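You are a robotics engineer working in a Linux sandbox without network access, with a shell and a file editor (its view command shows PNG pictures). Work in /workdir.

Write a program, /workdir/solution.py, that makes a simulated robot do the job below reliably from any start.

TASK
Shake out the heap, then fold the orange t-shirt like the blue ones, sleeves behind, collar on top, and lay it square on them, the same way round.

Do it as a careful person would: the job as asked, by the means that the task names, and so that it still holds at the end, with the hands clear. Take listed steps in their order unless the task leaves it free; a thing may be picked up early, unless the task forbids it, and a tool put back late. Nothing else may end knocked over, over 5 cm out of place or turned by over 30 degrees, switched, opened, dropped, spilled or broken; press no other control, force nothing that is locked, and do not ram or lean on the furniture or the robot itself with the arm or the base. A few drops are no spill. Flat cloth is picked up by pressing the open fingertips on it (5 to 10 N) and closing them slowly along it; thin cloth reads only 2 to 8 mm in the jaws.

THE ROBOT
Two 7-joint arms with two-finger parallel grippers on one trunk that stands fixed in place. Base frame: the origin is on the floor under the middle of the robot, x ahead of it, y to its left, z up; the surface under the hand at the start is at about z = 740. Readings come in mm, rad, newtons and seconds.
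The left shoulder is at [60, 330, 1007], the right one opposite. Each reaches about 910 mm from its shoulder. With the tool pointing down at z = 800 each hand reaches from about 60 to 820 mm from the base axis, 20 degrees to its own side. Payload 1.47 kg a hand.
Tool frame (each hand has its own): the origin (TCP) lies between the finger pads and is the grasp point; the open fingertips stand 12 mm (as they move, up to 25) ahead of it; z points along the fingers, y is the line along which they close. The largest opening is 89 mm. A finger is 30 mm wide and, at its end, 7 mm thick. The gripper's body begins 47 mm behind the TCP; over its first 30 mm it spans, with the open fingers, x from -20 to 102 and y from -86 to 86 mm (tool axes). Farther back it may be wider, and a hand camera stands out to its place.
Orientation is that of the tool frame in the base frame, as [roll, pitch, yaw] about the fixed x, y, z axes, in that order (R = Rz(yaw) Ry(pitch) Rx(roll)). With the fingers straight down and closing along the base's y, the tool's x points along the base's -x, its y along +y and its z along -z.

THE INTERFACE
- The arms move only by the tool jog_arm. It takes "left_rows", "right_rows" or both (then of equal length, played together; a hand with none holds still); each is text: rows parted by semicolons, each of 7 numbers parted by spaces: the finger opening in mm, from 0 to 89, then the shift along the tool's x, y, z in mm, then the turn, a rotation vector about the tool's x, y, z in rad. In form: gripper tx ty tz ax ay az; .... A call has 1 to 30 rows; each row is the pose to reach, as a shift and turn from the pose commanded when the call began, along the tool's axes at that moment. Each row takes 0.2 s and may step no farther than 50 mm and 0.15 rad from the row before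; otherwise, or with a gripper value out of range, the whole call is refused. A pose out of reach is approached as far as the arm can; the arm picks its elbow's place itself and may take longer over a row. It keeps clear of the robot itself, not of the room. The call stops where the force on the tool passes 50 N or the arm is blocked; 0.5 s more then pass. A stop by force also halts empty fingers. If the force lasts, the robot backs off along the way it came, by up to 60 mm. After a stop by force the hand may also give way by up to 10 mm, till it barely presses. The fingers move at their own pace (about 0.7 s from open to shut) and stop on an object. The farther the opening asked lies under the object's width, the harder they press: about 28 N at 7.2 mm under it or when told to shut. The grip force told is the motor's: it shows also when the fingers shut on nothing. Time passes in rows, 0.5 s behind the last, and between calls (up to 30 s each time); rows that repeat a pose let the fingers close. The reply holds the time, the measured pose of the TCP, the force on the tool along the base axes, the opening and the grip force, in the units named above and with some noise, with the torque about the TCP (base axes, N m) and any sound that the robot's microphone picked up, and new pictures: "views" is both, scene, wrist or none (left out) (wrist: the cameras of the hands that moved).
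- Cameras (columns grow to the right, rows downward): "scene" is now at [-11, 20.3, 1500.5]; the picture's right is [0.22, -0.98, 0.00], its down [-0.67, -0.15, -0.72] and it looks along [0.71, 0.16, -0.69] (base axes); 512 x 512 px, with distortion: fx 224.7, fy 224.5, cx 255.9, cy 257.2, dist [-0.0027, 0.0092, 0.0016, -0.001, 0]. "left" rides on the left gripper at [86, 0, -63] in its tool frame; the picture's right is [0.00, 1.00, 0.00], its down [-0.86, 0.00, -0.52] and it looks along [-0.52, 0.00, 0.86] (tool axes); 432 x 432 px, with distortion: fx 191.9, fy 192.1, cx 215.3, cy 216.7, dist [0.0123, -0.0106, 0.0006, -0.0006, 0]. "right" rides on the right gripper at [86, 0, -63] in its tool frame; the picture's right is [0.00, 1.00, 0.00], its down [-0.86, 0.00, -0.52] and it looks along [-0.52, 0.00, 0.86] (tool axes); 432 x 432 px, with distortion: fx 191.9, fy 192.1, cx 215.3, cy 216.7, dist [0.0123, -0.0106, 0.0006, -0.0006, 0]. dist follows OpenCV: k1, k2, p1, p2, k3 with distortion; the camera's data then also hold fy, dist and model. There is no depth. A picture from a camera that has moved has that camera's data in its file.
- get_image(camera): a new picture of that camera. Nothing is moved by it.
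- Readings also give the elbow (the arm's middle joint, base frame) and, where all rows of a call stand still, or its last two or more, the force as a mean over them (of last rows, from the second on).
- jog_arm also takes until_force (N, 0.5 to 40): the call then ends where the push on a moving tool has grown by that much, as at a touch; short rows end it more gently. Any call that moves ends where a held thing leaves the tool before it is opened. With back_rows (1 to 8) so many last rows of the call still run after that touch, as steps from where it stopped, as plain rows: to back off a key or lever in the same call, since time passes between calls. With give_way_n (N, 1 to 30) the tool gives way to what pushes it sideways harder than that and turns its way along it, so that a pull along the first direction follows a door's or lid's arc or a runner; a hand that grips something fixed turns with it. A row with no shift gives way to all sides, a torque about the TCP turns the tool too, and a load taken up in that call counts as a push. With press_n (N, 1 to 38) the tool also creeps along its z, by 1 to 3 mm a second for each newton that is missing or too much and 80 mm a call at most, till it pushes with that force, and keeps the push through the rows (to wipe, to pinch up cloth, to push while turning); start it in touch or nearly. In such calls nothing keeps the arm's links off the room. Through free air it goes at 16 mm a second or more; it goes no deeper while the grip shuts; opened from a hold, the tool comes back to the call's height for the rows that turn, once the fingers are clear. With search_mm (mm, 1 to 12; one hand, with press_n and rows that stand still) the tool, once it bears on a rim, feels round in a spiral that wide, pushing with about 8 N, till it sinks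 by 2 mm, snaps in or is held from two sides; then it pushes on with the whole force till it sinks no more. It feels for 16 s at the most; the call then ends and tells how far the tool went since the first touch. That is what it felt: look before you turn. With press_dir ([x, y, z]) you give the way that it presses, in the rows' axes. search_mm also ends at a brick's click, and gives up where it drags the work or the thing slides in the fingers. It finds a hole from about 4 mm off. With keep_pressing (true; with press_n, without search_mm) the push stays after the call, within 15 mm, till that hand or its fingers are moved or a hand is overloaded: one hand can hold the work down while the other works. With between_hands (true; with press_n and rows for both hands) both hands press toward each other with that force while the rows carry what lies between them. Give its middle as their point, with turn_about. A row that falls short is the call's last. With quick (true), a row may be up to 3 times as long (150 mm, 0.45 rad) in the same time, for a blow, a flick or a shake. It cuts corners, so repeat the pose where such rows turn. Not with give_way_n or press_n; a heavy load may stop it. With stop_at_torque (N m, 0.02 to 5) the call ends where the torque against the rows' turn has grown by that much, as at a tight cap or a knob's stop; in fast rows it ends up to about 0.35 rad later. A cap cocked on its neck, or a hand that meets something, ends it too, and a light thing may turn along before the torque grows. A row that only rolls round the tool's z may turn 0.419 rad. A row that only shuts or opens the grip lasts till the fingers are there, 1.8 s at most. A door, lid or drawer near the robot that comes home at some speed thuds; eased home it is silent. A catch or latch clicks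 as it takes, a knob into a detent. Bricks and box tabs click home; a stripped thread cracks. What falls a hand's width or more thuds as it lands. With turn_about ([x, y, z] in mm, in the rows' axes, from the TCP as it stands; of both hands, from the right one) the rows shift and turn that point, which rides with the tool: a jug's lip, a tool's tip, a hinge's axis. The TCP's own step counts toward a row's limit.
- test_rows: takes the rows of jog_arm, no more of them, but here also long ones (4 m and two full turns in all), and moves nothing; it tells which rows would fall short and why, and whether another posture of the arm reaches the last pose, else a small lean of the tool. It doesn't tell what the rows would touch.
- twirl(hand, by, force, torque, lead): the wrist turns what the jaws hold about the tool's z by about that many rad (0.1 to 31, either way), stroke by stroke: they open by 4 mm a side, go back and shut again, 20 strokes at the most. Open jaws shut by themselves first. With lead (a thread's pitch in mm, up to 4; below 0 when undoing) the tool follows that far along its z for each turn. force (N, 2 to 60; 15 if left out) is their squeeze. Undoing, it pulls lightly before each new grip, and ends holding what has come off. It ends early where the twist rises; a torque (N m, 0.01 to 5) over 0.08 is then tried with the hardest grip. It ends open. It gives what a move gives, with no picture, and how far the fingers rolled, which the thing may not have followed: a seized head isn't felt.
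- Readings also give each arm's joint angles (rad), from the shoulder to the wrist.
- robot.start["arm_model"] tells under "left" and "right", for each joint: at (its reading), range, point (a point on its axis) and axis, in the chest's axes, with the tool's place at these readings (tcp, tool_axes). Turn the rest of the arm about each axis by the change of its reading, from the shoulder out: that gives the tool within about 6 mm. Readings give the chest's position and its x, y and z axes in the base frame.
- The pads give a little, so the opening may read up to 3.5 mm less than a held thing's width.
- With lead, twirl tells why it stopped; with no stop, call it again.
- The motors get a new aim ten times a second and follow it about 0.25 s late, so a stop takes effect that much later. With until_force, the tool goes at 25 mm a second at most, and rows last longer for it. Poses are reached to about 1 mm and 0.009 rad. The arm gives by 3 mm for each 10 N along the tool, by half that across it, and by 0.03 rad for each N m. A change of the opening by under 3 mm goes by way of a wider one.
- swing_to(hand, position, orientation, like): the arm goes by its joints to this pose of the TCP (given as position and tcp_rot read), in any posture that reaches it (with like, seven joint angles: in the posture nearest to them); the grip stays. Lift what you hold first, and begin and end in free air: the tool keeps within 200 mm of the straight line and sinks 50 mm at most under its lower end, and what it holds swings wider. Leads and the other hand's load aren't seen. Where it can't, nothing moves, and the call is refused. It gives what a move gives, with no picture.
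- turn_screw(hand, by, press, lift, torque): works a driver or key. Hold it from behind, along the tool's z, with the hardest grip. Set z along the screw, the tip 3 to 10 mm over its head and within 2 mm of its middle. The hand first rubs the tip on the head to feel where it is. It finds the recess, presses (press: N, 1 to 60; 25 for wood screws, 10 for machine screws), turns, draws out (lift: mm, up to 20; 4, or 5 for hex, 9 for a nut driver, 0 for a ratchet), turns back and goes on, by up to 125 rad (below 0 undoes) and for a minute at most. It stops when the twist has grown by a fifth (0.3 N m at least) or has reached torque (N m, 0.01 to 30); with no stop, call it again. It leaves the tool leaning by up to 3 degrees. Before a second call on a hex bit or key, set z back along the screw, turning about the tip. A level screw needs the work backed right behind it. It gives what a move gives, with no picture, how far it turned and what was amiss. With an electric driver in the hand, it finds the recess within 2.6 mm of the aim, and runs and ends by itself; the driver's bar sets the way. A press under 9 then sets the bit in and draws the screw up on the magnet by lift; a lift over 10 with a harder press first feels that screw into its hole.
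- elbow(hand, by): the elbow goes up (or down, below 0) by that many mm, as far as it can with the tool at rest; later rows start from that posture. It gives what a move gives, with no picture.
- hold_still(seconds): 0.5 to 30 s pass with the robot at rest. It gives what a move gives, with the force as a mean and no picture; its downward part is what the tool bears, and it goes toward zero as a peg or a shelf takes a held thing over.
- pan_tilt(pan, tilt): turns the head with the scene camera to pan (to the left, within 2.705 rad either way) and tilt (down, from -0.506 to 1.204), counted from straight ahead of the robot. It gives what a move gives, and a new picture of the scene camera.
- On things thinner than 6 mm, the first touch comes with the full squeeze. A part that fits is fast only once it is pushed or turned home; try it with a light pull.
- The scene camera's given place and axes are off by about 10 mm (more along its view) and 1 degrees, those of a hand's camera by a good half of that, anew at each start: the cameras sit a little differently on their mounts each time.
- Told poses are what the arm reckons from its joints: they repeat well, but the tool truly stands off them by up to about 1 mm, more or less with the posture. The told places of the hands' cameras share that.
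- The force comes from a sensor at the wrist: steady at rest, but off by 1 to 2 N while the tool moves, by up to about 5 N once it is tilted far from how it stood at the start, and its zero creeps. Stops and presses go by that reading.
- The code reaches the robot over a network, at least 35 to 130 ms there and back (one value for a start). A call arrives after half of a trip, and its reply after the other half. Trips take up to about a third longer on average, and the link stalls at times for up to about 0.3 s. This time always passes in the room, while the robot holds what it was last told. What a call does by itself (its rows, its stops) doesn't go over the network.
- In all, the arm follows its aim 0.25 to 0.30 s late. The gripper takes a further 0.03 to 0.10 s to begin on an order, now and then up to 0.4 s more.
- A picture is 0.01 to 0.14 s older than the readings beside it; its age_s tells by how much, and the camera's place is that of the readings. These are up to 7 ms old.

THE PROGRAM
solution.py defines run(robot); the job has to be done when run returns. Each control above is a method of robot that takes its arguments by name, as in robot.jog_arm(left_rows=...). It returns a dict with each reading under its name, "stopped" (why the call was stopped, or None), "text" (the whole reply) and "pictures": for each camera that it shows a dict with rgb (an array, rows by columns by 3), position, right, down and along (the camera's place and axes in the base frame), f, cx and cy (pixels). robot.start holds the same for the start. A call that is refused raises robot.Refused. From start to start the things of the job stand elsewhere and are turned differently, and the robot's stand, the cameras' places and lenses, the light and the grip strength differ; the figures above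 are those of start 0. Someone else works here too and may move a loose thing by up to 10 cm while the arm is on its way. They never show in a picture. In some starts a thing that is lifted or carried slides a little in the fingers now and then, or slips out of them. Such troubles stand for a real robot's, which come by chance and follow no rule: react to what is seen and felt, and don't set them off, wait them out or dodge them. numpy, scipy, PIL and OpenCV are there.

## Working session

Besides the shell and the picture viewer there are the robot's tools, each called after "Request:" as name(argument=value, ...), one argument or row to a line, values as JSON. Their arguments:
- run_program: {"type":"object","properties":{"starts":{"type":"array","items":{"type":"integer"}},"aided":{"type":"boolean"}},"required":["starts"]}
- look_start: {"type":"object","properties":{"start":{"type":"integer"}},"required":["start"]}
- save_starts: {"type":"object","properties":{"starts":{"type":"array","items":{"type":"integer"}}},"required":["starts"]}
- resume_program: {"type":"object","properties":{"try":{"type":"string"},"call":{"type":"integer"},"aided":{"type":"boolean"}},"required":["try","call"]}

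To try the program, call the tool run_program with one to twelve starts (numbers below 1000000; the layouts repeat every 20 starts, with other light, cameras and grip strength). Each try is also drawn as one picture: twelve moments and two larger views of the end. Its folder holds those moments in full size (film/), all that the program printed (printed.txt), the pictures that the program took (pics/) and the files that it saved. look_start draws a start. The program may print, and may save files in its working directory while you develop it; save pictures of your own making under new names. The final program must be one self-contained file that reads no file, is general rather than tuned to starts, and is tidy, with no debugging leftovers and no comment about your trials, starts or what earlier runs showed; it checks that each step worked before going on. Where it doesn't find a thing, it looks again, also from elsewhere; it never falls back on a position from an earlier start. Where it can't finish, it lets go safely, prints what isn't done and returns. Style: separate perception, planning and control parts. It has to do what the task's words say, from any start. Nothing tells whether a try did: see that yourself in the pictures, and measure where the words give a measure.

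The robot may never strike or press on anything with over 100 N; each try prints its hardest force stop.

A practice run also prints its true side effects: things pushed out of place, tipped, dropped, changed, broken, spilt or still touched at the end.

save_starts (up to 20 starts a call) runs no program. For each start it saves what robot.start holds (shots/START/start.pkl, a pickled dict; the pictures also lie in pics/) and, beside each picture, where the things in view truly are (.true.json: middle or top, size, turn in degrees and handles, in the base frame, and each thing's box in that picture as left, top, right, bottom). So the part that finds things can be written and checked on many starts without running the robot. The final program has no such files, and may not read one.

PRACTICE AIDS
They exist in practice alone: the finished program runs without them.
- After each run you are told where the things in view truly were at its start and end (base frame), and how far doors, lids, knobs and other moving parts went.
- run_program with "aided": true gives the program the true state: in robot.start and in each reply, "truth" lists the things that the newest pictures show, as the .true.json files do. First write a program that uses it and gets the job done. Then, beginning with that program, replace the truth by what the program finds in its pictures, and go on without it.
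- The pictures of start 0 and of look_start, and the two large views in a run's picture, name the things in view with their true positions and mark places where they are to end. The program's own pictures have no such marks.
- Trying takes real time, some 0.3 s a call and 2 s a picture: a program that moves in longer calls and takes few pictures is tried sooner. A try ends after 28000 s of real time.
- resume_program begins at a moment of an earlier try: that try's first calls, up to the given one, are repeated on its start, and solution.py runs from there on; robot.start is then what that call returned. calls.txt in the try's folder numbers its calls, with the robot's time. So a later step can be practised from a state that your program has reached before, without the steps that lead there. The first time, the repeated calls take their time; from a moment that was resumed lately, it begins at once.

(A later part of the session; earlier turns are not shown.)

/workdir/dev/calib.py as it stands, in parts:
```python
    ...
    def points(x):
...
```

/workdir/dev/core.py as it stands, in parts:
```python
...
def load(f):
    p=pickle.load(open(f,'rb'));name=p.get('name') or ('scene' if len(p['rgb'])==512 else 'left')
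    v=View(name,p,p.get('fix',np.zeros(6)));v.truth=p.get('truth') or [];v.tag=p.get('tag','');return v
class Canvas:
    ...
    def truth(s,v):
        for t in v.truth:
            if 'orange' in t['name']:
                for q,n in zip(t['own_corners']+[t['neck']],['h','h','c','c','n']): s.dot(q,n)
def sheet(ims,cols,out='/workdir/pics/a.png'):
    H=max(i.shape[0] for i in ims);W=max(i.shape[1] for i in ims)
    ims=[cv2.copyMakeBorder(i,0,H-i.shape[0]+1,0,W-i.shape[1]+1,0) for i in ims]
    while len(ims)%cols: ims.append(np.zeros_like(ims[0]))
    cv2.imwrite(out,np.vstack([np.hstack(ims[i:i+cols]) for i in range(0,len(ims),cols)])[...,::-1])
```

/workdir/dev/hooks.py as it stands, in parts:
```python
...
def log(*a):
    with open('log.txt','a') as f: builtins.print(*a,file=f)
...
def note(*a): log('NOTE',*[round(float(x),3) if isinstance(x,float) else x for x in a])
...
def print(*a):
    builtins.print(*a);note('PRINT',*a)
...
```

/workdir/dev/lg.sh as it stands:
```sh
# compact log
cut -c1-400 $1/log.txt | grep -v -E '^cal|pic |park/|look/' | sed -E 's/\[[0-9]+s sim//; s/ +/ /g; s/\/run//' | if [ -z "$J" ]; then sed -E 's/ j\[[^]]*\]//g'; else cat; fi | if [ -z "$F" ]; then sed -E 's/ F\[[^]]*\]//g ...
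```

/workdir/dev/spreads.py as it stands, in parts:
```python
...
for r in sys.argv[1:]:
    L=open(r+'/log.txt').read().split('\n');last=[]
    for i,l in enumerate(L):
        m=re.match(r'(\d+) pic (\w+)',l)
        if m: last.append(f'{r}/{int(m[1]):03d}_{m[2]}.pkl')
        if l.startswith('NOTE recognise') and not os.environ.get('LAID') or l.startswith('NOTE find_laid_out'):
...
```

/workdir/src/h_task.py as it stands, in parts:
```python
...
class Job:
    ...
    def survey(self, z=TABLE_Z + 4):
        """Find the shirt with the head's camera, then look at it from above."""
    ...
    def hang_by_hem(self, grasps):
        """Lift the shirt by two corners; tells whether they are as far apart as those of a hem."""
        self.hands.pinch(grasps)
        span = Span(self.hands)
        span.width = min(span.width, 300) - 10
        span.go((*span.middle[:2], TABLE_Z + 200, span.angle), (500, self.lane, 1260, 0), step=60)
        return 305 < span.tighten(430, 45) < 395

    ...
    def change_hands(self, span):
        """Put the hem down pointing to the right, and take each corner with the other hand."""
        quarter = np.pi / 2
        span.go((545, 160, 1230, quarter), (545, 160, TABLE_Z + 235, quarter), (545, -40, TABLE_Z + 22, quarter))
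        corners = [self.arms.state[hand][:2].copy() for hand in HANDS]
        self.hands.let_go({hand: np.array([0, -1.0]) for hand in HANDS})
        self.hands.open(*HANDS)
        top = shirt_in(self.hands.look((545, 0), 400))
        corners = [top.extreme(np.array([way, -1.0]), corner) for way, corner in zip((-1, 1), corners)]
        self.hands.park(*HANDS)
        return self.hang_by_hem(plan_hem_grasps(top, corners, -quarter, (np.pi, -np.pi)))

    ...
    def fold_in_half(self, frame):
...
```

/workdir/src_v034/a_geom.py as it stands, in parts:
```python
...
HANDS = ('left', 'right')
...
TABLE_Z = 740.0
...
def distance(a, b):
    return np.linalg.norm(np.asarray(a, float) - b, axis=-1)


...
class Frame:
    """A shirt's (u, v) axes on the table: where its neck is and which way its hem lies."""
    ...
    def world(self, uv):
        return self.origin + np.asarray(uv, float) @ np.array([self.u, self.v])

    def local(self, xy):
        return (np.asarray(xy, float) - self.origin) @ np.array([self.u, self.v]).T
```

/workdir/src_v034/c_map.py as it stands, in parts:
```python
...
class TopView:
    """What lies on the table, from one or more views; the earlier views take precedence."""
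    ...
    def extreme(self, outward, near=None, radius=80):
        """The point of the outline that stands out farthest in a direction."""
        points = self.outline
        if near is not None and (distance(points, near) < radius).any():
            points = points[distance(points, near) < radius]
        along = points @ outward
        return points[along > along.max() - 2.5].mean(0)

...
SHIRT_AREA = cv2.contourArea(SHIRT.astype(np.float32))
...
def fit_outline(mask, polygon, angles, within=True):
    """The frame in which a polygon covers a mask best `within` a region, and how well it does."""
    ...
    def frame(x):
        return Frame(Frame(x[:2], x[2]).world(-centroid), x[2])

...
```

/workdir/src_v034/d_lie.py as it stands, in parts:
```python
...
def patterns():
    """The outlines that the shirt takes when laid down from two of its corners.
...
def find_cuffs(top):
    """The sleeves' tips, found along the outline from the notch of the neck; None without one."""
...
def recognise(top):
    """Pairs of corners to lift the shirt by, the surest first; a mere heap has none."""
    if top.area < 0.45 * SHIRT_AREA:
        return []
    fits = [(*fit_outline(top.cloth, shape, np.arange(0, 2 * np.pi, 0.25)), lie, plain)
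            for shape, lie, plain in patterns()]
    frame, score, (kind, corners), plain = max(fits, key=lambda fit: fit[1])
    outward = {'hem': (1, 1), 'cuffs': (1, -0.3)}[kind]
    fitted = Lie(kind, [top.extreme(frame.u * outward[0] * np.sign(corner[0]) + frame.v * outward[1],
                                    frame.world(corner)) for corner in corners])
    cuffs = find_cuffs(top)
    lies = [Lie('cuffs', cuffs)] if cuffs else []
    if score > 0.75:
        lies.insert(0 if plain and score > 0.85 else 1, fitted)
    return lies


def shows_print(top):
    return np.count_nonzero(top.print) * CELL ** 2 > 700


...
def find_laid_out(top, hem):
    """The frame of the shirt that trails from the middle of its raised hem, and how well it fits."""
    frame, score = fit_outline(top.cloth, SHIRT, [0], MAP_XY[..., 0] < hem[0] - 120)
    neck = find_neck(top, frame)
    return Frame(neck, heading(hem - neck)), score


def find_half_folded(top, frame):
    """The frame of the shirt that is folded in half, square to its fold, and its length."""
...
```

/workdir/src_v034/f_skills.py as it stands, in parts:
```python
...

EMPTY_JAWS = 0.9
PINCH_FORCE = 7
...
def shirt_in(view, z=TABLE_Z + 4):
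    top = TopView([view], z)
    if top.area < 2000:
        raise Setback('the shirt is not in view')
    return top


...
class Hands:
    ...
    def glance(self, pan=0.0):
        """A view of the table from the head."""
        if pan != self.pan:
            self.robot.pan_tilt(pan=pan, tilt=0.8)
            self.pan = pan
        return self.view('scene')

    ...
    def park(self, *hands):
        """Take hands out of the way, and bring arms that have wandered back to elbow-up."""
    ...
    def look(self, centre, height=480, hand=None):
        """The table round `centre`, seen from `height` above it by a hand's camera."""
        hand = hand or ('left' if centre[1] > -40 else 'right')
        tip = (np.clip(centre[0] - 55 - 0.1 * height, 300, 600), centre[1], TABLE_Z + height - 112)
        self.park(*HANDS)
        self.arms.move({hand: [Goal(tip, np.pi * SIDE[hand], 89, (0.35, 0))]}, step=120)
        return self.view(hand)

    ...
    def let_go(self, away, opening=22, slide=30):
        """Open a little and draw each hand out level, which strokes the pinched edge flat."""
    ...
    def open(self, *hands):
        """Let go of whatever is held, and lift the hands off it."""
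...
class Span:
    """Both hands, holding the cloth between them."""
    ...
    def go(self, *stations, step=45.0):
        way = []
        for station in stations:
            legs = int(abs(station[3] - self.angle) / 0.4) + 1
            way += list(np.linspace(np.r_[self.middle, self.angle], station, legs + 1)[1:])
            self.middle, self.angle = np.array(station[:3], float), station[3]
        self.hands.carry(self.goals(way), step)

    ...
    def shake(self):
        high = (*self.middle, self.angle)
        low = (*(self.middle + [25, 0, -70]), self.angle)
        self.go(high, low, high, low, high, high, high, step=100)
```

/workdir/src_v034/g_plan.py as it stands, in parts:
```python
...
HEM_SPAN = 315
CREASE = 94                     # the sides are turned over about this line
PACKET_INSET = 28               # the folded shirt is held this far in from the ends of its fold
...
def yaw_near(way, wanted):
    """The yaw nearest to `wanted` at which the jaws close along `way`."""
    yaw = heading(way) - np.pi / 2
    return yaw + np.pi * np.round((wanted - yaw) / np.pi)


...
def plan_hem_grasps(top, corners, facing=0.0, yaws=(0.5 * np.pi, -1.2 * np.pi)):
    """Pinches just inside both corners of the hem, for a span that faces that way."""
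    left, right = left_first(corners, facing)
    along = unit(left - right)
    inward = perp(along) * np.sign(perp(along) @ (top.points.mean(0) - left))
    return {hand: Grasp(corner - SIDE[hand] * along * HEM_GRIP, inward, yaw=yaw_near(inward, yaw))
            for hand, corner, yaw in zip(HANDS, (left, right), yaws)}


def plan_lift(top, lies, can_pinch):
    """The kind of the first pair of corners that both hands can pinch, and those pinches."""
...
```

View /workdir/pics/a.png

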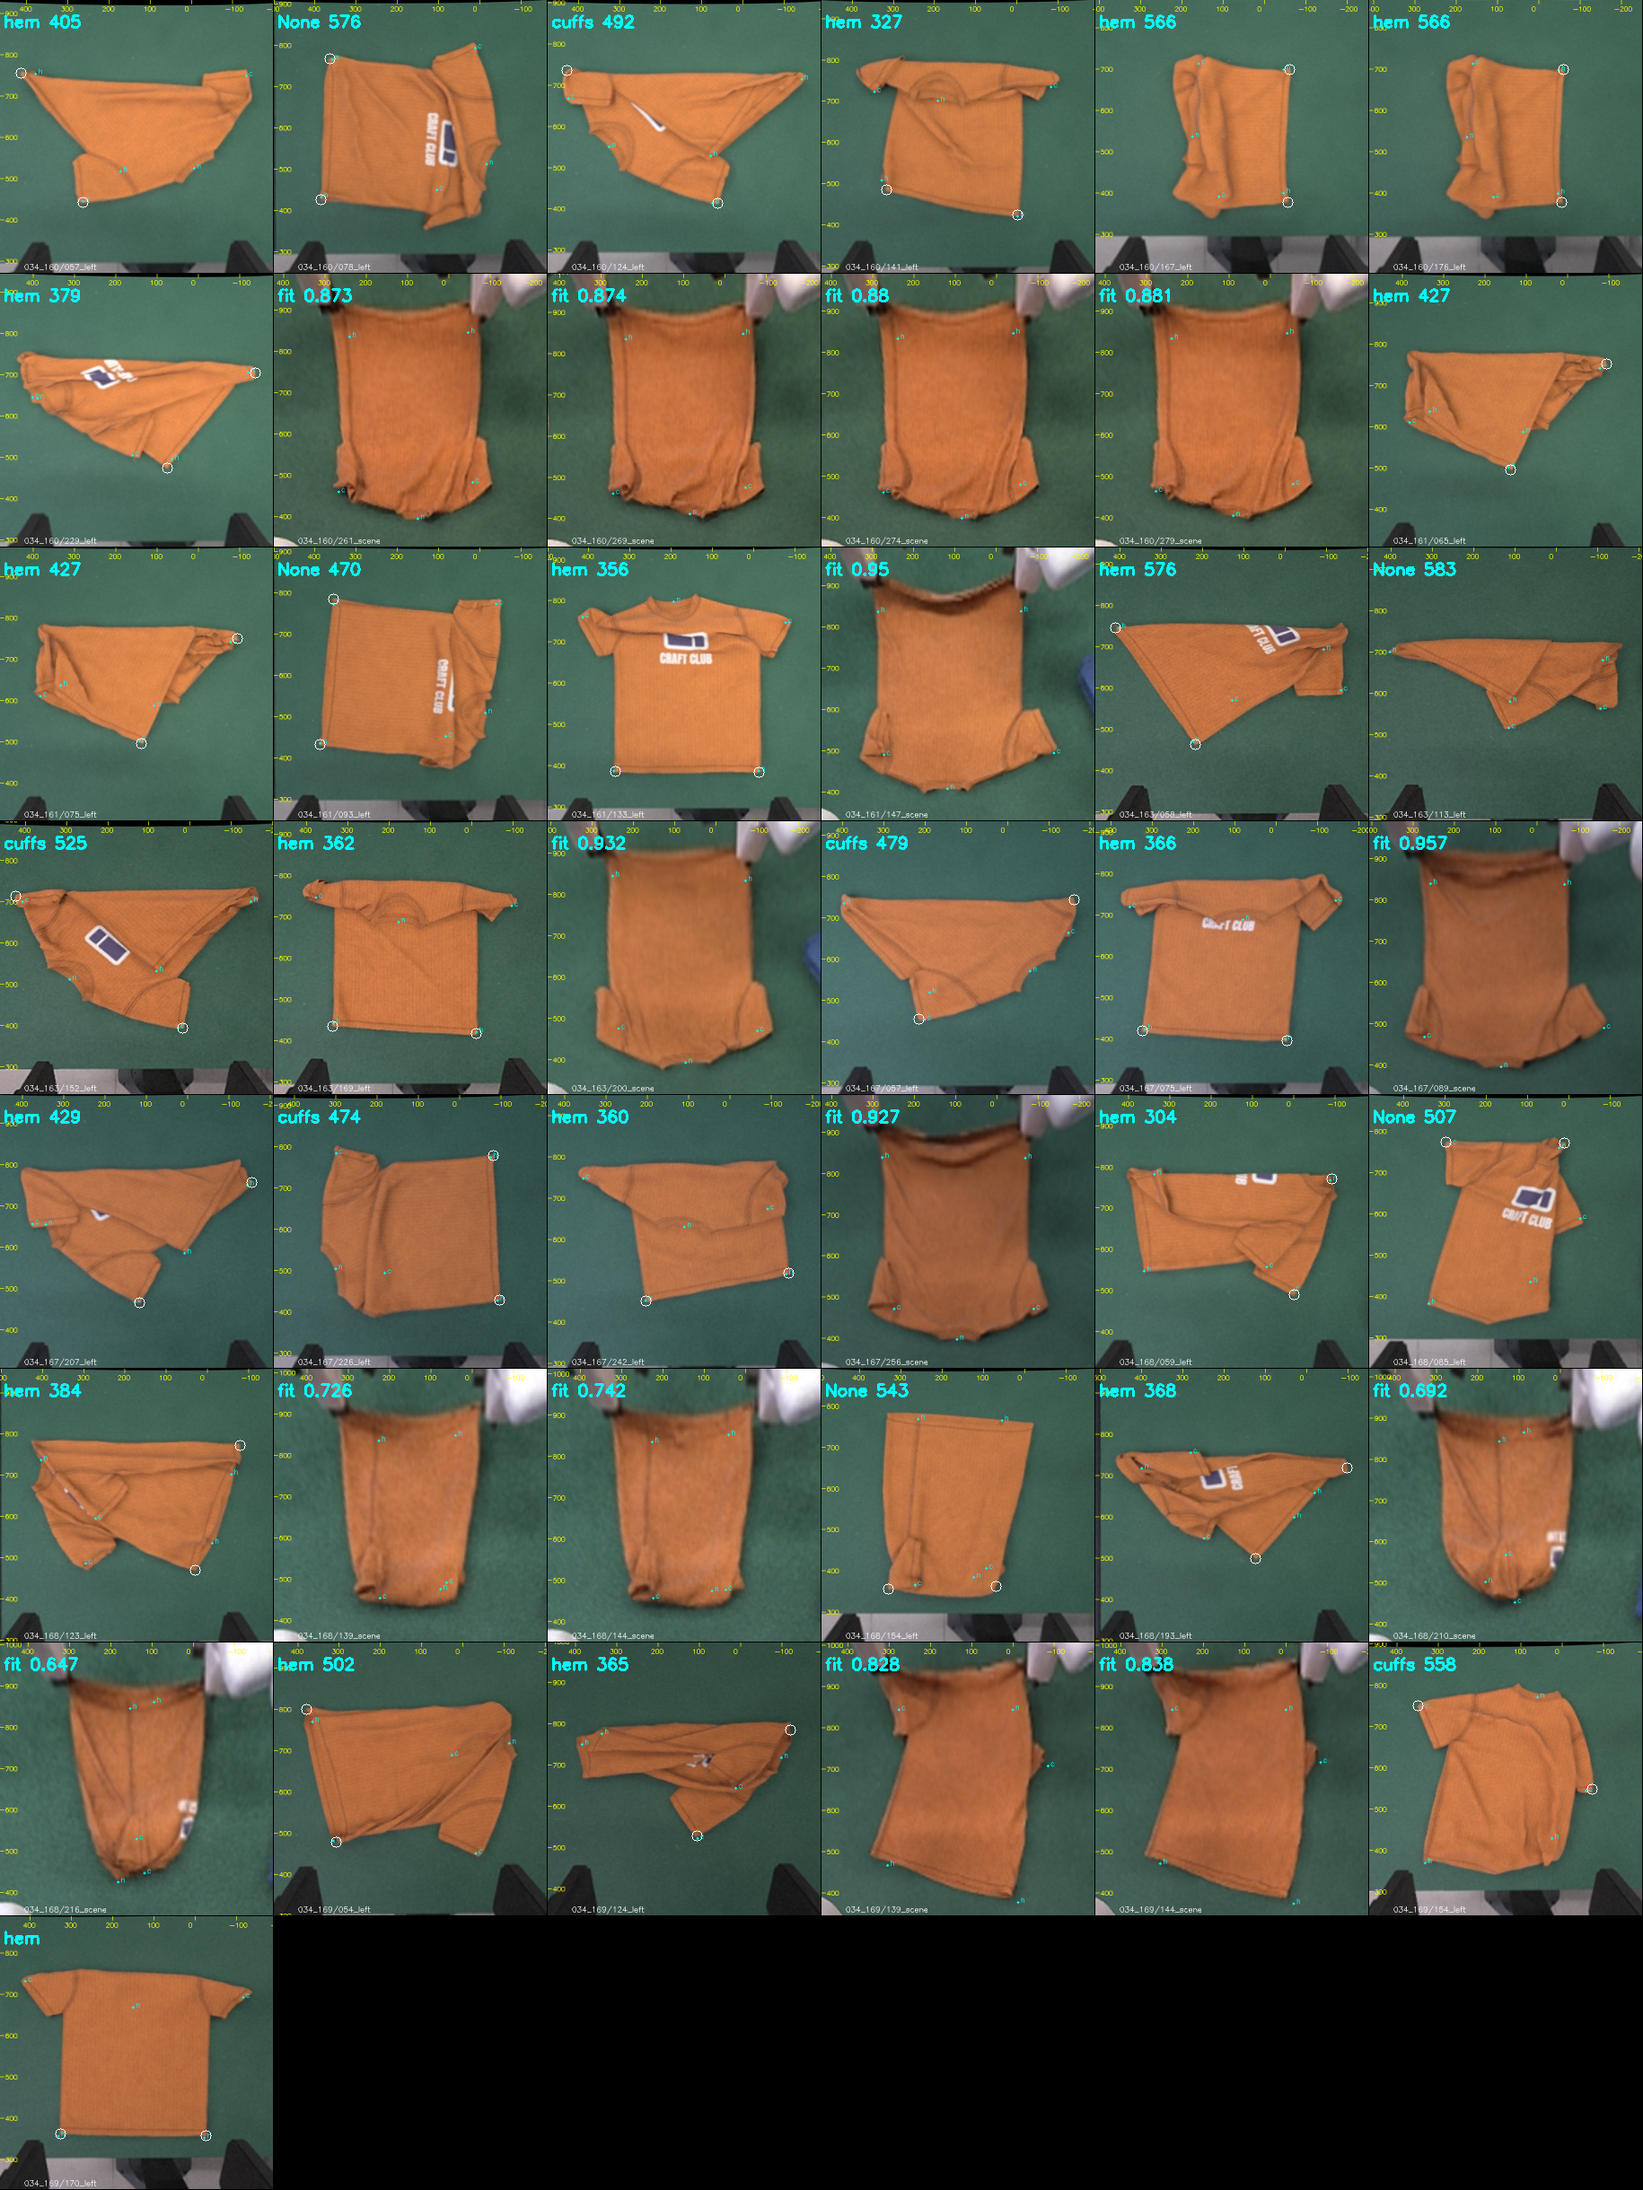

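```bash
cd /workdir/dev && cat > rec2.py <<'E'
from core import *
import re
from multiprocessing import Pool
def one(f):
    v=load(f);top=TopView([v]);t=[t for t in v.truth if 'orange' in t['name']]
    if not t or top.area<0.45*SHIRT_AREA: return None
    oc=np.array(t[0]['own_corners'])[:,:2]
    fits=[(*fit_outline(top.cloth,shape,np.arange(0,2*np.pi,0.25)),lie,plain) for shape,lie,plain in patterns()]
    k=int(np.argmax([x[1] for x in fits]));frame,score,(kind,corners),plain=fits[k]
    outward={'hem':(1,1),'cuffs':(1,-0.3)}[kind]
    cs=[top.extreme(frame.u*outward[0]*np.sign(c[0])+frame.v*outward[1],frame.world(c)) for c in corners]
    def err(cs,T): return min(max(distance(cs[0],T[0]),distance(cs[1],T[1])),max(distance(cs[0],T[1]),distance(cs[1],T[0])))
    e=err(cs,oc[:2] if kind=='hem' else oc[2:])
    cf=find_cuffs(top)
    other=max([x[1] for x in fits if x[2].kind!=kind])
    return (f[8:].replace('start',''),int(top.area/1000),k,kind,round(score,3),round(other,3),int(e),int(distance(*cs)),int(err(cf,oc[2:])) if cf else None)
fs=[]
for r in sys.argv[1:]:
    for l in open(r+'/log.txt'):
        m=re.match(r'(\d+) pic (left|right) look/survey',l)
        if m: fs.append(f'{r}/{int(m[1]):03d}_{m[2]}.pkl')
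with Pool(2) as p: R=[x for x in p.map(one,fs) if x]
for x in sorted(R,key=lambda x:-x[4]): print(*x)
E
grep -h 'pic left look' ../runs/022_start140/log.txt | head -3; time python3 rec2.py ../runs/021* ../runs/022* ../runs/034* 
```

```text
20 pic left look/survey/spread [[517.0, 3.0, 742.0], [487.0, 48.0, 742.0], [495.0, 181.0, 741.0], [568.0, 57.0, 745.0]] [512.0, 107.0, 797.0] 0.16
56 pic left look/survey/spread [[745.0, 414.0, 742.0], [550.0, 178.0, 745.0], [676.0, -132.0, 753.0], [432.0, 251.0, 741.0]] [520.0, -16.0, 742.0] 0.61
71 pic left look/survey/spread [[411.0, 286.0, 747.0], [450.0, -49.0, 744.0], [734.0, -80.0, 757.0], [720.0, 378.0, 746.0]] [689.0, 118.0, 747.0] 0.71
034_163/152_left.pkl 120 12 cuffs 0.953 0.85 20 513 20
022_151/056_left.pkl 125 12 cuffs 0.931 0.811 11 530 14
034_161/133_left.pkl 160 5 hem 0.93 0.682 2 349 9
021_117/057_left.pkl 107 10 hem 0.926 0.844 46 359 89
034_169/170_left.pkl 156 1 hem 0.919 0.684 7 352 None
022_157/057_left.pkl 117 11 cuffs 0.917 0.865 23 525 21
022_140/056_left.pkl 115 11 cuffs 0.914 0.867 41 497 38
034_167/057_left.pkl 110 10 hem 0.914 0.839 70 346 80
022_141/097_left.pkl 98 10 hem 0.913 0.832 60 336 None
034_167/075_left.pkl 150 1 hem 0.912 0.717 9 351 None
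021_118/056_left.pkl 143 1 hem 0.908 0.702 13 343 None
021_114/056_left.pkl 119 8 hem 0.906 0.743 20 339 None
022_144/057_left.pkl 130 11 cuffs 0.906 0.816 18 551 18
021_122/072_left.pkl 142 1 hem 0.905 0.702 4 347 None
034_162/222_left.pkl 113 12 cuffs 0.905 0.851 14 525 15
022_140/071_left.pkl 136 1 hem 0.903 0.708 8 346 None
034_161/093_left.pkl 148 5 hem 0.903 0.713 11 352 None
034_162/061_left.pkl 131 12 cuffs 0.903 0.809 15 540 16
034_166/057_left.pkl 129 12 cuffs 0.902 0.817 16 534 16
034_160/078_left.pkl 149 5 hem 0.9 0.696 6 342 None
034_163/169_left.pkl 136 1 hem 0.899 0.712 6 348 None
034_164/058_left.pkl 104 10 hem 0.894 0.782 11 347 None
034_165/058_left.pkl 104 10 hem 0.891 0.782 18 341 None
021_122/057_left.pkl 121 11 cuffs 0.89 0.836 10 530 14
022_142/056_left.pkl 123 11 cuffs 0.89 0.826 13 546 14
022_142/071_left.pkl 140 1 hem 0.888 0.733 6 342 None
034_160/124_left.pkl 110 9 hem 0.888 0.887 117 376 67
034_167/242_left.pkl 119 4 hem 0.888 0.84 8 353 None
022_141/113_left.pkl 155 5 hem 0.887 0.698 18 343 87
034_167/226_left.pkl 149 6 hem 0.887 0.715 7 351 105
034_170/073_left.pkl 125 4 hem 0.887 0.762 3 353 None
034_170/057_left.pkl 107 9 hem 0.886 0.857 53 353 39
022_149/057_left.pkl 108 8 hem 0.885 0.759 20 329 None
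021_115/057_left.pkl 106 8 hem 0.884 0.743 20 334 None
022_145/071_left.pkl 140 1 hem 0.884 0.745 4 343 None
034_168/059_left.pkl 111 7 hem 0.884 0.729 430 295 None
034_167/207_left.pkl 109 9 hem 0.882 0.855 161 398 None
022_157/072_left.pkl 135 1 hem 0.88 0.726 2 355 None
022_144/072_left.pkl 138 1 hem 0.879 0.741 2 349 None
021_126/071_left.pkl 136 1 hem 0.872 0.702 2 354 None
022_151/071_left.pkl 134 1 hem 0.872 0.756 11 341 None
034_166/073_left.pkl 136 1 hem 0.872 0.745 2 343 None
034_164/218_left.pkl 136 4 hem 0.87 0.756 3 348 None
034_162/238_left.pkl 134 3 hem 0.869 0.738 3 353 None
022_147/071_left.pkl 131 4 hem 0.868 0.737 9 343 None
022_147/056_left.pkl 109 10 hem 0.867 0.859 118 319 27
022_145/056_left.pkl 114 11 cuffs 0.865 0.855 13 521 13
034_162/079_left.pkl 133 3 hem 0.864 0.757 6 343 None
021_120/072_left.pkl 133 3 hem 0.863 0.745 4 351 None
021_131/056_left.pkl 109 10 hem 0.863 0.859 148 321 19
021_120/057_left.pkl 112 11 cuffs 0.86 0.855 19 528 18
021_126/056_left.pkl 116 11 cuffs 0.859 0.845 15 524 15
021_119/060_left.pkl 102 10 hem 0.857 0.775 343 343 34
034_160/141_left.pkl 123 3 hem 0.857 0.734 27 322 None
034_160/229_left.pkl 94 9 hem 0.855 0.748 23 313 None
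034_168/123_left.pkl 125 7 hem 0.855 0.773 77 320 None
034_160/057_left.pkl 109 10 hem 0.851 0.843 117 346 None
034_163/058_left.pkl 102 8 hem 0.85 0.737 7 341 None
034_169/154_left.pkl 151 0 hem 0.847 0.713 55 316 16
034_164/200_left.pkl 98 10 hem 0.839 0.786 162 260 13
021_113/056_left.pkl 98 8 hem 0.837 0.707 53 261 None
034_161/065_left.pkl 91 9 hem 0.837 0.765 344 344 None
034_161/075_left.pkl 91 9 hem 0.837 0.765 343 343 None
021_112/056_left.pkl 100 9 hem 0.836 0.79 369 366 None
022_146/057_left.pkl 101 9 hem 0.836 0.782 347 350 25
022_148/056_left.pkl 105 9 hem 0.822 0.752 468 351 None
034_168/154_left.pkl 137 5 hem 0.819 0.781 415 260 None
034_169/054_left.pkl 147 0 hem 0.813 0.74 33 329 None
022_141/060_left.pkl 122 2 hem 0.8 0.794 370 389 None
034_168/085_left.pkl 120 8 hem 0.8 0.739 392 287 None
034_168/193_left.pkl 85 9 hem 0.799 0.706 136 312 None
034_160/176_left.pkl 92 2 hem 0.795 0.724 24 323 None
034_160/167_left.pkl 92 2 hem 0.793 0.723 24 320 None
034_169/124_left.pkl 84 9 hem 0.769 0.679 457 341 None
021_116/060_left.pkl 84 10 hem 0.754 0.686 142 270 78
real	1m5.736s
user	1m59.478s
sys	0m0.996s
```

```bash
cd /workdir/dev && cat folds.py; python3 folds.py ../runs/034_start16{1,3,4,6} ../runs/034_start170
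```

```text
from core import *
import re
ims=[]
for r in sys.argv[1:]:
    for f in sorted(glob.glob(r+'/*.pkl')):
        v=load(f)
        if 'look_at_folds' in v.tag:
            t=TopView([v],748);m=(t.points.max(0)+t.points.min(0))/2
            c=Canvas(v,(m[0]-150,m[0]+150,m[1]-280,m[1]+280),1.8,748,f.split('runs/')[-1][:-4].replace('start',''));c.truth(v);ims.append(cv2.resize(c.im,(311,167)))
        if 'fold_side' in v.tag and os.environ.get('CLOSE'): ims.append(cv2.resize(v.rgb,(311,311))[72:239])
sheet(ims,int(os.environ.get('COLS',6)))
```

View /workdir/pics/a.png

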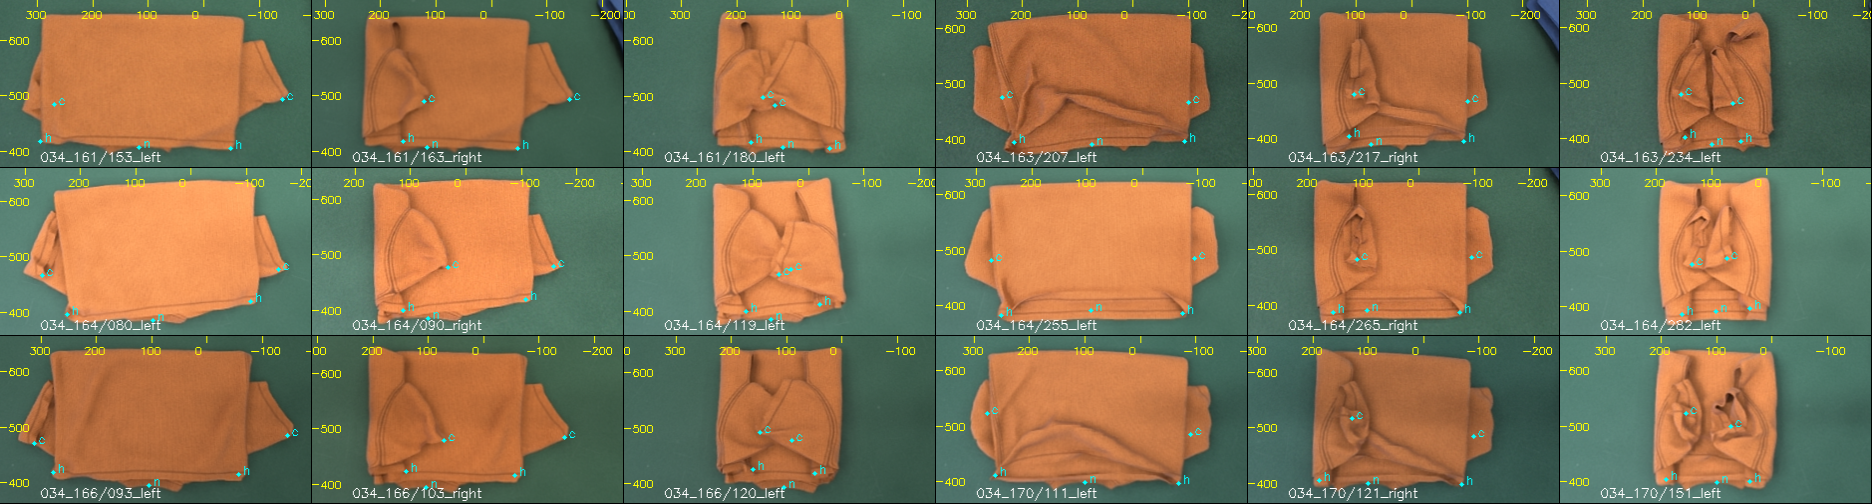

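```bash
cd /workdir && python3 - <<'E'
import re
def sub(f,a,b,n=1):
    s=open(f).read();assert s.count(a)>=1,(f,a);open(f,'w').write(s.replace(a,b) if n==0 else s.replace(a,b,n))
sub('src/h_task.py','''        """Put the hem down pointing to the right, and take each corner with the other hand."""
        quarter = np.pi / 2
        span.go((545, 160, 1230, quarter), (545, 160, TABLE_Z + 235, quarter), (545, -40, TABLE_Z + 22, quarter))
        corners = [self.arms.state[hand][:2].copy() for hand in HANDS]
        self.hands.let_go({hand: np.array([0, -1.0]) for hand in HANDS})
        self.hands.open(*HANDS)
        top = shirt_in(self.hands.look((545, 0), 400))
        corners = [top.extreme(np.array([way, -1.0]), corner) for way, corner in zip((-1, 1), corners)]
''','''        """Put the shirt down face up with its hem to the left, and take each corner with the other hand."""
        quarter, start, end = np.pi / 2, self.lane - 220, 130
        span.go((540, start, 1260, quarter), (540, start + 25, TABLE_Z + 330, quarter),
                (540, end, TABLE_Z + 22, quarter))
        corners = [self.arms.state[hand][:2].copy() for hand in HANDS]
        self.hands.let_go({hand: np.array([0, 1.0]) for hand in HANDS})
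        self.hands.open(*HANDS)
        top = shirt_in(self.hands.look((540, end - 40), 400))
        corners = [top.extreme(np.array([way, 1.0]), corner) for way, corner in zip((-1, 1), corners)]
''')
sub('src/f_skills.py','EMPTY_JAWS = 0.9','EMPTY_JAWS = 0.55\nONE_LAYER = 1.45                # the jaws read less than this on a single layer of cloth')
sub('src/g_plan.py','inward, yaw=yaw_near(inward, yaw))','inward,\n                        yaw=yaw_near(inward, yaw), least=ONE_LAYER)')
sub('src/g_plan.py','CREASE = 94 ','CREASE = 98 ')
sub('src/d_lie.py','''max(fits, key=lambda fit: fit[1])''','''max(fits, key=lambda fit: fit[1] + 0.04 * (fit[2].kind == 'cuffs'))''')
sub('src/d_lie.py','if score > 0.75:','if score > 0.84:')
sub('src/d_lie.py','lies.insert(0 if plain and score > 0.85 else 1, fitted)','lies.insert(0 if plain else 1, fitted)')
E
cat > dev/e28.py <<'E'
def fwd(job):
    hem=np.array([840,job.lane]);span=Span(job.hands);span.width=min(span.width,HEM_SPAN)
    span.shake()
    span.go(*[(350,job.lane,1260,0)]*2)
    span.go((390,job.lane,1200,0),(770,job.lane,830,0),(*hem,800,0),step=110)
    top=shirt_in(job.hands.glance());find_laid_out(top,hem)
    return span
def run(robot):
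    job=Job(robot)
    top=job.survey();kind,grasps=plan_lift(top,recognise(top),lambda *a:True)
    job.hands.park(*HANDS);job.hang_by_hem(grasps)
    span=Span(job.hands);span.width=min(span.width,HEM_SPAN);span.shake()
    note('print',shows_print(TopView([job.hands.glance()],TABLE_Z+150)))
    job.change_hands(span);job.hands.glance()
    span=fwd(job)
    for k in range(2):
        span.go((700,job.lane,1050,0),(700,job.lane,1260,0),step=60);span.go((700,job.lane,1260,0),(700,job.lane,1260,0))
        job.hands.glance()
        span.go((670,job.lane,1200,0),(370,job.lane,850,0),(320,job.lane,800,0),step=110 if k else 45)
        job.hands.glance()
        span.go((400,job.lane,1000,0),(500,job.lane,1260,0),step=60)
        job.hands.glance()
        span=fwd(job)
    job.fold_in_half(Frame((390,100),0))
E
sh dev/go.sh e28; sed -n 72,74p runs/034_start170/calls.txt; grep -n '^7[23] ' runs/034_start170/log.txt | cut -c1-120
```

```text
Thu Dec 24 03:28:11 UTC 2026
72 109.6 s jog_arm
73 109.8 s get_image
74 112.2 s jog_arm
78:72 [794s sim 109.6] look/survey/spread l:[530, 154, 1107] w88.4 F[-0.4, 0.3, 0.5] j[-0.2 -0.2  0.5  1.9 -0.   1.1  0.
79:73 pic left look/survey/spread [[463.0, -37.0, 752.0], [469.0, 314.0, 743.0], [728.0, 370.0, 752.0], [732.0, -77.0, 7
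```

Request:
resume_program(
  try="034_start170",
  call=73,
  aided=true,
)

```text
start 170: the program ran to its end; ended at 233 s after 68 calls; force stops 0; side effects: none; picture: runs/035_start170/film.png
truly, at the start (base frame, mm): orange club t-shirt middle [486.0, 73.0, 775.0], its own corners (two of the hem, then the upper outer ends) [[567.0, 69.0, 742.0], [491.0, 50.0, 741.0], [469.0, 171.0, 741.0], [547.0, 0.0, 744.0]], the middle of its top edge [395.0, 126.0, 741.0], 17% lying open; folded club t-shirt middle [606.0, -380.0, 771.0], turned -100.0 degrees; folded club t-shirt middle [612.0, -387.0, 750.0], turned -101.0 degrees
truly, at the end (base frame, mm): orange club t-shirt middle [518.0, 91.0, 746.0], its own corners (two of the hem, then the upper outer ends) [[389.0, 268.0, 750.0], [401.0, -54.0, 751.0], [486.0, -82.0, 746.0], [496.0, 345.0, 746.0]], the middle of its top edge [403.0, 81.0, 742.0], 54% lying open; folded club t-shirt middle [606.0, -380.0, 771.0], turned -100.0 degrees; folded club t-shirt middle [612.0, -387.0, 750.0], turned -101.0 degrees
```

```bash
cd /workdir; sh dev/lg.sh runs/035_start170 | cut -c1-250 | head -70; cat > dev/seq.py <<'E'
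# seq.py run [tagregex] : raw pictures in order
from core import *
import re
ims=[]
for f in sorted(glob.glob(sys.argv[1]+'/*.pkl')):
    v=load(f)
    if not re.search(sys.argv[2] if len(sys.argv)>2 else '',v.name+' '+v.tag): continue
    im=v.rgb[60:400,86:426] if v.name=='scene' else v.rgb
    im=cv2.resize(im,(340,340),interpolation=cv2.INTER_AREA);cv2.putText(im,f.split('/')[-1][:-4]+' '+v.tag[:30],(3,12),0,0.4,(255,255,0));ims.append(im)
sheet(ims,int(os.environ.get('COLS',5)))
E
cd dev; python3 seq.py ../runs/035_start170 'scene (run|fwd)|look/(change|look_at)'
```

```text
3 113.1] survey l:[400, 400, 1051] w40.3 r:[401, -400, 1050] w39.6
NOTE recognise 125792.0 [('hem', [[465.0, -40.0], [467.0, 314.0]])]
NOTE plan_lift hem
8 120.6] pinch_once/pinch/hang_by_hem l:[464, 298, 800] w39.6 r:[462, -25, 799] w39.6
11 122.5] pinch_once/pinch/hang_by_hem l:[463, 298, 744] w39.6 r:[458, -24, 743] w39.6
12 124.8] pinch_once/pinch/hang_by_hem l:[483, 298, 742] w2.0 r:[477, -24, 742] w3.6
13 128.3] go/hang_by_hem l:[501, 246, 1256] w2.0 r:[502, -44, 1256] w2.0
14 130.7] tighten/hang_by_hem l:[501, 280, 1257] w2.0 r:[502, -79, 1256] w2.0 stopped in row 8 (left hand): the force on the tool changed by as much as was asked; the commanded pose now lies on the row's line, as far a
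15 132.6] go/tighten/hang_by_hem l:[499, 257, 1261] w2.0 r:[500, -57, 1260] w2.0
NOTE tighten 358.21
16 134.8] go/shake l:[500, 257, 1259] w2.0 r:[502, -57, 1256] w2.0
NOTE print True
18 142.7] go/change_hands l:[384, 131, 763] w2.0 r:[698, 126, 765] w2.0
19 145.3] let_go/change_hands l:[383, 171, 808] w22.1 r:[698, 165, 808] w22.1
20 147.2] open/change_hands l:[383, 171, 901] w39.9 r:[698, 167, 900] w39.9
25 155.6] pinch_once/pinch/hang_by_hem l:[701, 158, 802] w39.3 r:[382, 146, 801] w39.3
28 158.1] pinch_once/pinch/hang_by_hem l:[701, 155, 745] w39.3 r:[380, 151, 744] w39.3
29 160.6] pinch_once/pinch/hang_by_hem l:[704, 138, 743] w4.0 r:[383, 135, 743] w4.0
30 164.3] go/hang_by_hem/change_hands l:[497, 241, 1256] w3.6 r:[496, -48, 1257] w3.6
31 165.4] go/hang_by_hem/change_hands l:[497, 241, 1257] w3.6 r:[496, -48, 1257] w3.6
32 166.3] go/hang_by_hem/change_hands l:[500, 245, 1260] w3.6 r:[500, -45, 1260] w3.6
33 168.8] tighten/hang_by_hem/change_hands l:[500, 281, 1260] w3.6 r:[499, -81, 1260] w3.6 stopped in row 8 (left hand): the force on the tool changed by as much as was asked; the commanded pose now lies on the row's line, as far 
34 169.9] go/tighten/hang_by_hem l:[500, 259, 1260] w3.6 r:[501, -58, 1260] w3.6
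NOTE tighten 361.167
36 173.1] go/shake/fwd l:[501, 258, 1259] w3.6 r:[502, -58, 1259] w3.6
37 175.6] go/fwd l:[350, 258, 1260] w3.6 r:[351, -57, 1260] w3.6
38 178.5] go/fwd l:[842, 260, 802] w3.6 r:[841, -59, 801] w3.6
NOTE find_laid_out [398.3 79.5] 0.046 fit 0.949 drop 32.918 print False
40 182.5] go l:[700, 259, 1260] w3.6 r:[700, -59, 1260] w3.6
41 183.6] go l:[700, 259, 1260] w3.6 r:[700, -59, 1260] w3.6
43 187.4] go l:[321, 260, 800] w3.6 r:[321, -58, 799] w3.6
45 190.0] go l:[500, 259, 1260] w3.6 r:[501, -58, 1260] w3.6
47 193.2] go/shake/fwd l:[501, 258, 1259] w3.6 r:[502, -58, 1258] w3.6
48 195.6] go/fwd l:[350, 258, 1260] w3.6 r:[350, -58, 1260] w3.6
49 197.9] go/fwd l:[839, 260, 800] w3.6 r:[840, -60, 801] w3.6
NOTE find_laid_out [396.5 80. ] 0.045 fit 0.928 drop 28.479 print False
51 201.0] go l:[700, 259, 1261] w3.6 r:[700, -59, 1261] w3.6
52 202.1] go l:[700, 259, 1261] w3.6 r:[700, -59, 1260] w3.6
54 205.3] go l:[321, 260, 801] w3.6 r:[322, -58, 800] w3.6
56 208.8] go l:[500, 258, 1259] w3.6 r:[501, -58, 1260] w3.6
58 212.0] go/shake/fwd l:[501, 259, 1259] w3.6 r:[501, -58, 1259] w3.6
59 214.5] go/fwd l:[350, 259, 1260] w3.6 r:[350, -58, 1259] w3.6
60 216.9] go/fwd l:[840, 260, 801] w3.6 r:[840, -59, 801] w3.6
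NOTE find_laid_out [396.4 83.5] 0.037 fit 0.954 drop 29.714 print False
62 222.3] turn_over/fold_in_half l:[411, 261, 759] w3.6 r:[412, -58, 758] w3.6
63 223.9] let_go/fold_in_half l:[371, 261, 803] w17.5 r:[371, -59, 803] w17.5
64 226.4] open/fold_in_half l:[370, 260, 900] w39.6 r:[372, -58, 900] w39.6
NOTE find_half_folded [381.4 97.9] 0.008 252.109
```

View /workdir/pics/a.png

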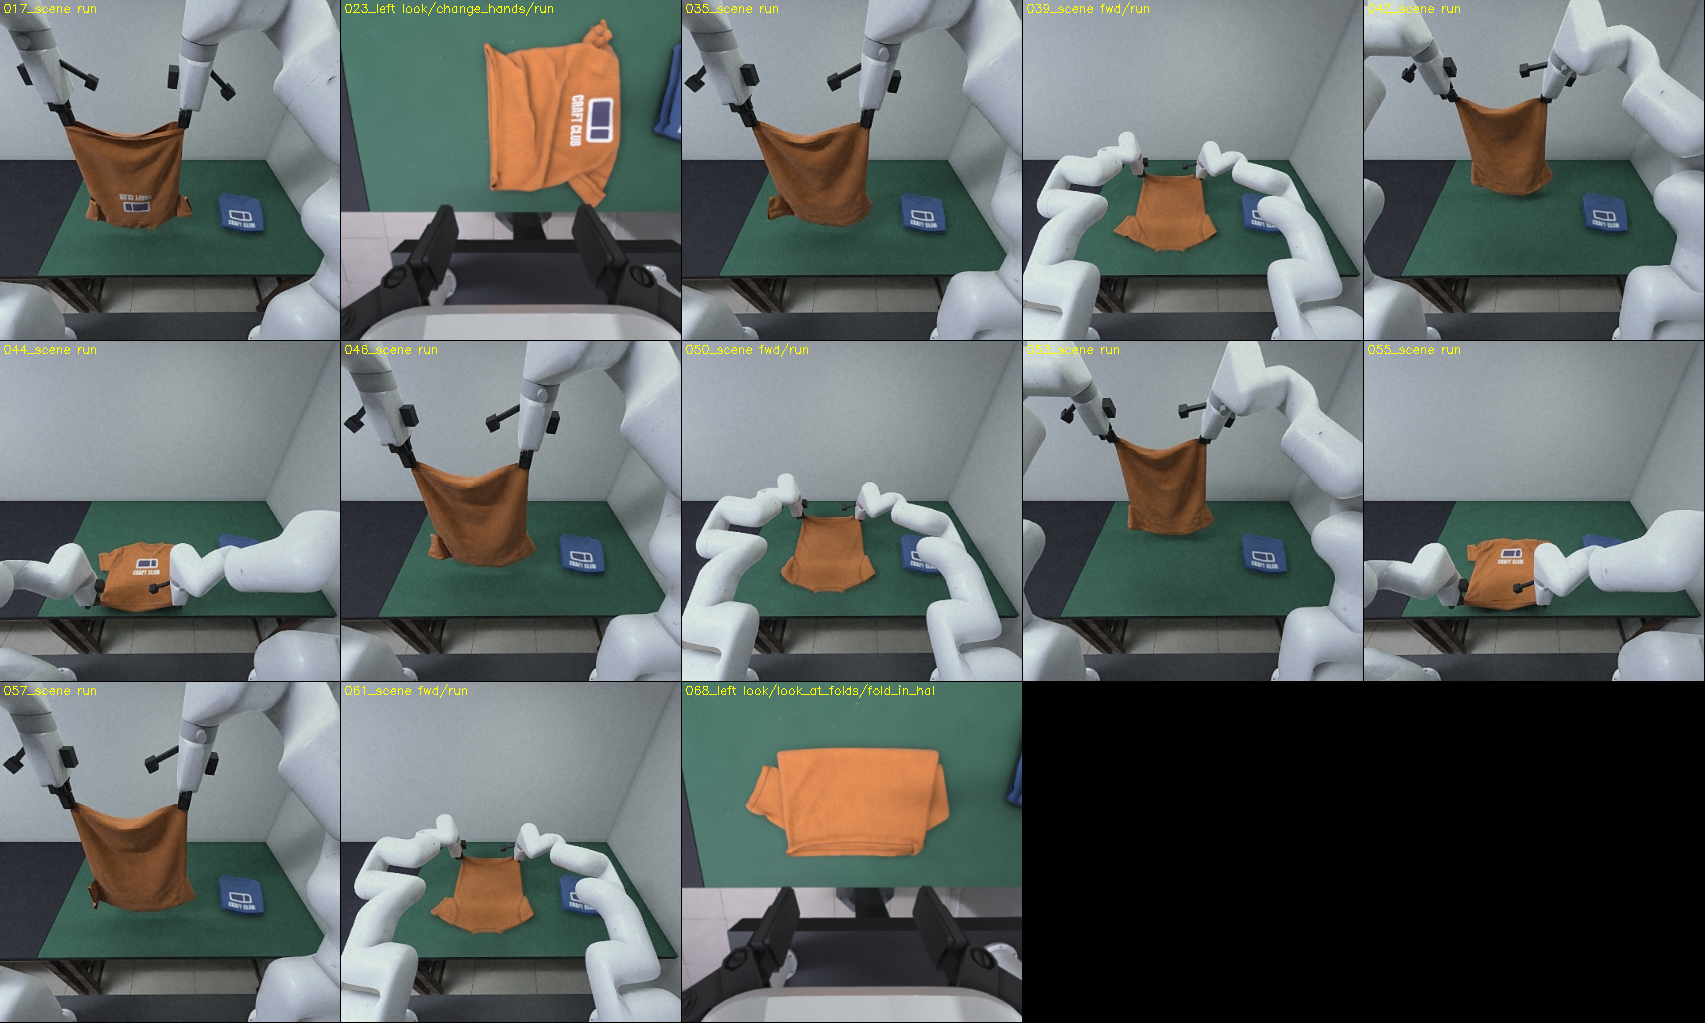

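```bash
cd /workdir/dev && cat > crease.py <<'E'
from core import *
import re
rows=[]
for r in sys.argv[1:]:
    L=open(r+'/log.txt').read().split('\n');state=0
    for i,l in enumerate(L):
        m=re.match(r'(\d+) pic (\w+) (\S+)',l)
        if m and 'look_at_folds' in m[3]:
            f=f'{r}/{int(m[1]):03d}_{m[2]}.pkl';v=load(f)
            if 'fold_in_half' in m[3]:
                t=TopView([v],744);mid=(t.points.min(0)+t.points.max(0))/2
                frame,ln=find_half_folded(t,Frame((t.points[:,0].min(),mid[1]),0));rec={};
                T=[x for x in v.truth if 'orange' in x['name']]
                neck=frame.local(T[0]['neck'][:2]) if T else (0,0)
                u,vv=frame.local(t.points).T;bw=np.ptp(np.percentile(u[vv>ln-40],[.5,99.5]))
            elif 'stack' in m[3] and len(rec)==2:
                t=TopView([v],752);u,vv=frame.local(t.points).T
                for h,s in (('l',1),('r',-1)):
                    e=[(s*u[abs(vv-k)<6]).max() for k in (70,130,225)]
                    rows.append((f[8:-9].replace('start',''),h,*rec[h],*e,neck[0]*s,bw))
                rec={}
        m=re.match(r'(\d+) \[.*?\] (\S+) ([lr]):\[(.*?)\] w([\d.]+)',l)
        if m and 'fold_side' in m[2]:
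            p=frame.local(np.array(eval(m[4]))[:2])*[1 if m[3]=='l' else -1,1]
            if m[2].startswith('pinch_once'): held=(p[0],float(m[5]))
            if m[2].startswith('turn_over'): rec[m[3]]=(*held,(held[0]+p[0])/2)
print('run hand held w mid | u70 u130 u225 | neck bodyw')
for x in sorted(rows,key=lambda x:x[2]): print(x[0],x[1],*[f'{a:6.1f}' for a in x[2:]],'  d225 %.0f'%(x[7]-x[4]))
E
python3 crease.py ../runs/02[12]* ../runs/034* 2>&1 | tail -50
```

```text
Traceback (most recent call last):
  File "/workdir/dev/crease.py", line 24, in <module>
    p=frame.local(np.array(eval(m[4]))[:2])*[1 if m[3]=='l' else -1,1]
      ^^^^^
NameError: name 'frame' is not defined. Did you mean: 'Frame'?
```

```bash
cd /workdir/dev && grep -h 'look_at_folds' ../runs/022_start140/log.txt | grep pic | cut -c1-80; sed -i "s/if 'fold_in_half' in m\[3\]:/if 'fold_in_half' in m[3] or state==1:\n                state=0/; s/^        if m and 'fold_side' in m\[2\]:/        if re.search(r'let_go\/fold_in_half|let_go\/fold\/',l): state=1\n        if m and 'fold_side' in m[2]:/" crease.py; grep -E 'let_go' ../runs/022_start140/log.txt | cut -c1-80;  python3 crease.py ../runs/02[12]* ../runs/034* 2>&1 | tail -50
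```

```text
86 [747s sim 127.6] let_go/fold_in_half/fold l:[400, 222, 803] w18.0 F[-0.4, 0.1
97 [821s sim 144.0] let_go/fold_side/fold l:[536, -2, 811] w18.4 F[0.1, -0.1, -0
107 [899s sim 160.7] let_go/fold_side/fold r:[531, 76, 810] w18.0 F[1.3, -0.6, -
Traceback (most recent call last):
  File "/workdir/dev/crease.py", line 26, in <module>
    p=frame.local(np.array(eval(m[4]))[:2])*[1 if m[3]=='l' else -1,1]
      ^^^^^
NameError: name 'frame' is not defined. Did you mean: 'Frame'?
```

```bash
cd /workdir/dev && grep -E '^(8[6-9]|9[0-3]|10[7-9]|11[0-9]) ' ../runs/022_start140/log.txt | cut -c1-70 | head -24
```

```text
86 [747s sim 127.6] let_go/fold_in_half/fold l:[400, 222, 803] w18.0 F
87 [749s sim 129.4] open/fold_in_half/fold l:[401, 222, 901] w40.0 F[-
88 [751s sim 130.9] park/look/fold_in_half l:[399, 400, 1050] w40.0 F[
89 [753s sim 133.4] swing/park/look l:[399, 400, 1050] w40.0 F[0.0, -0
90 [754s sim 134.6] look/fold_in_half/fold l:[450, 80, 1009] w88.7 F[0
91 pic left look/fold_in_half/fold [[433.0, 235.0, 756.0], [468.0, -81
92 [757s sim 136.2] pinch_once/pinch/fold_side l:[518, 296, 801] w43.2
93 pic left pinch_once/pinch/fold_side [[433.0, 235.0, 756.0], [468.0,
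107 [899s sim 160.7] let_go/fold_side/fold r:[531, 76, 810] w18.0 F[1.
108 [902s sim 163.3] open/fold_side/fold l:[398, 400, 1048] w40.5 F[-0
109 pic scene spot_pile/measure_pile/stack [[441.0, 131.0, 748.0], [46
110 [906s sim 164.9] spot_pile/measure_pile/stack l:[398, 400, 1048] w
111 pic scene spot_pile/measure_pile/stack [[441.0, 131.0, 748.0], [46
112 [909s sim 167.5] park/look/measure_pile r:[398, -398, 1048] w40.0 
113 [910s sim 168.6] look/measure_pile/stack r:[562, -550, 1065] w88.7
114 pic right look/measure_pile/stack [[441.0, 131.0, 748.0], [460.0, 
115 [912s sim 170.5] park/look/measure_pile r:[398, -400, 1047] w40.0 
116 [913s sim 171.5] look/measure_pile/stack r:[561, -371, 1066] w88.7
117 pic right look/measure_pile/stack [[441.0, 131.0, 748.0], [460.0, 
118 [915s sim 173.0] park/look/stack r:[398, -400, 1047] w39.6 F[-0.4,
119 [916s sim 174.2] look/stack/do_job l:[439, 61, 1007] w88.7 F[-0.2,
```

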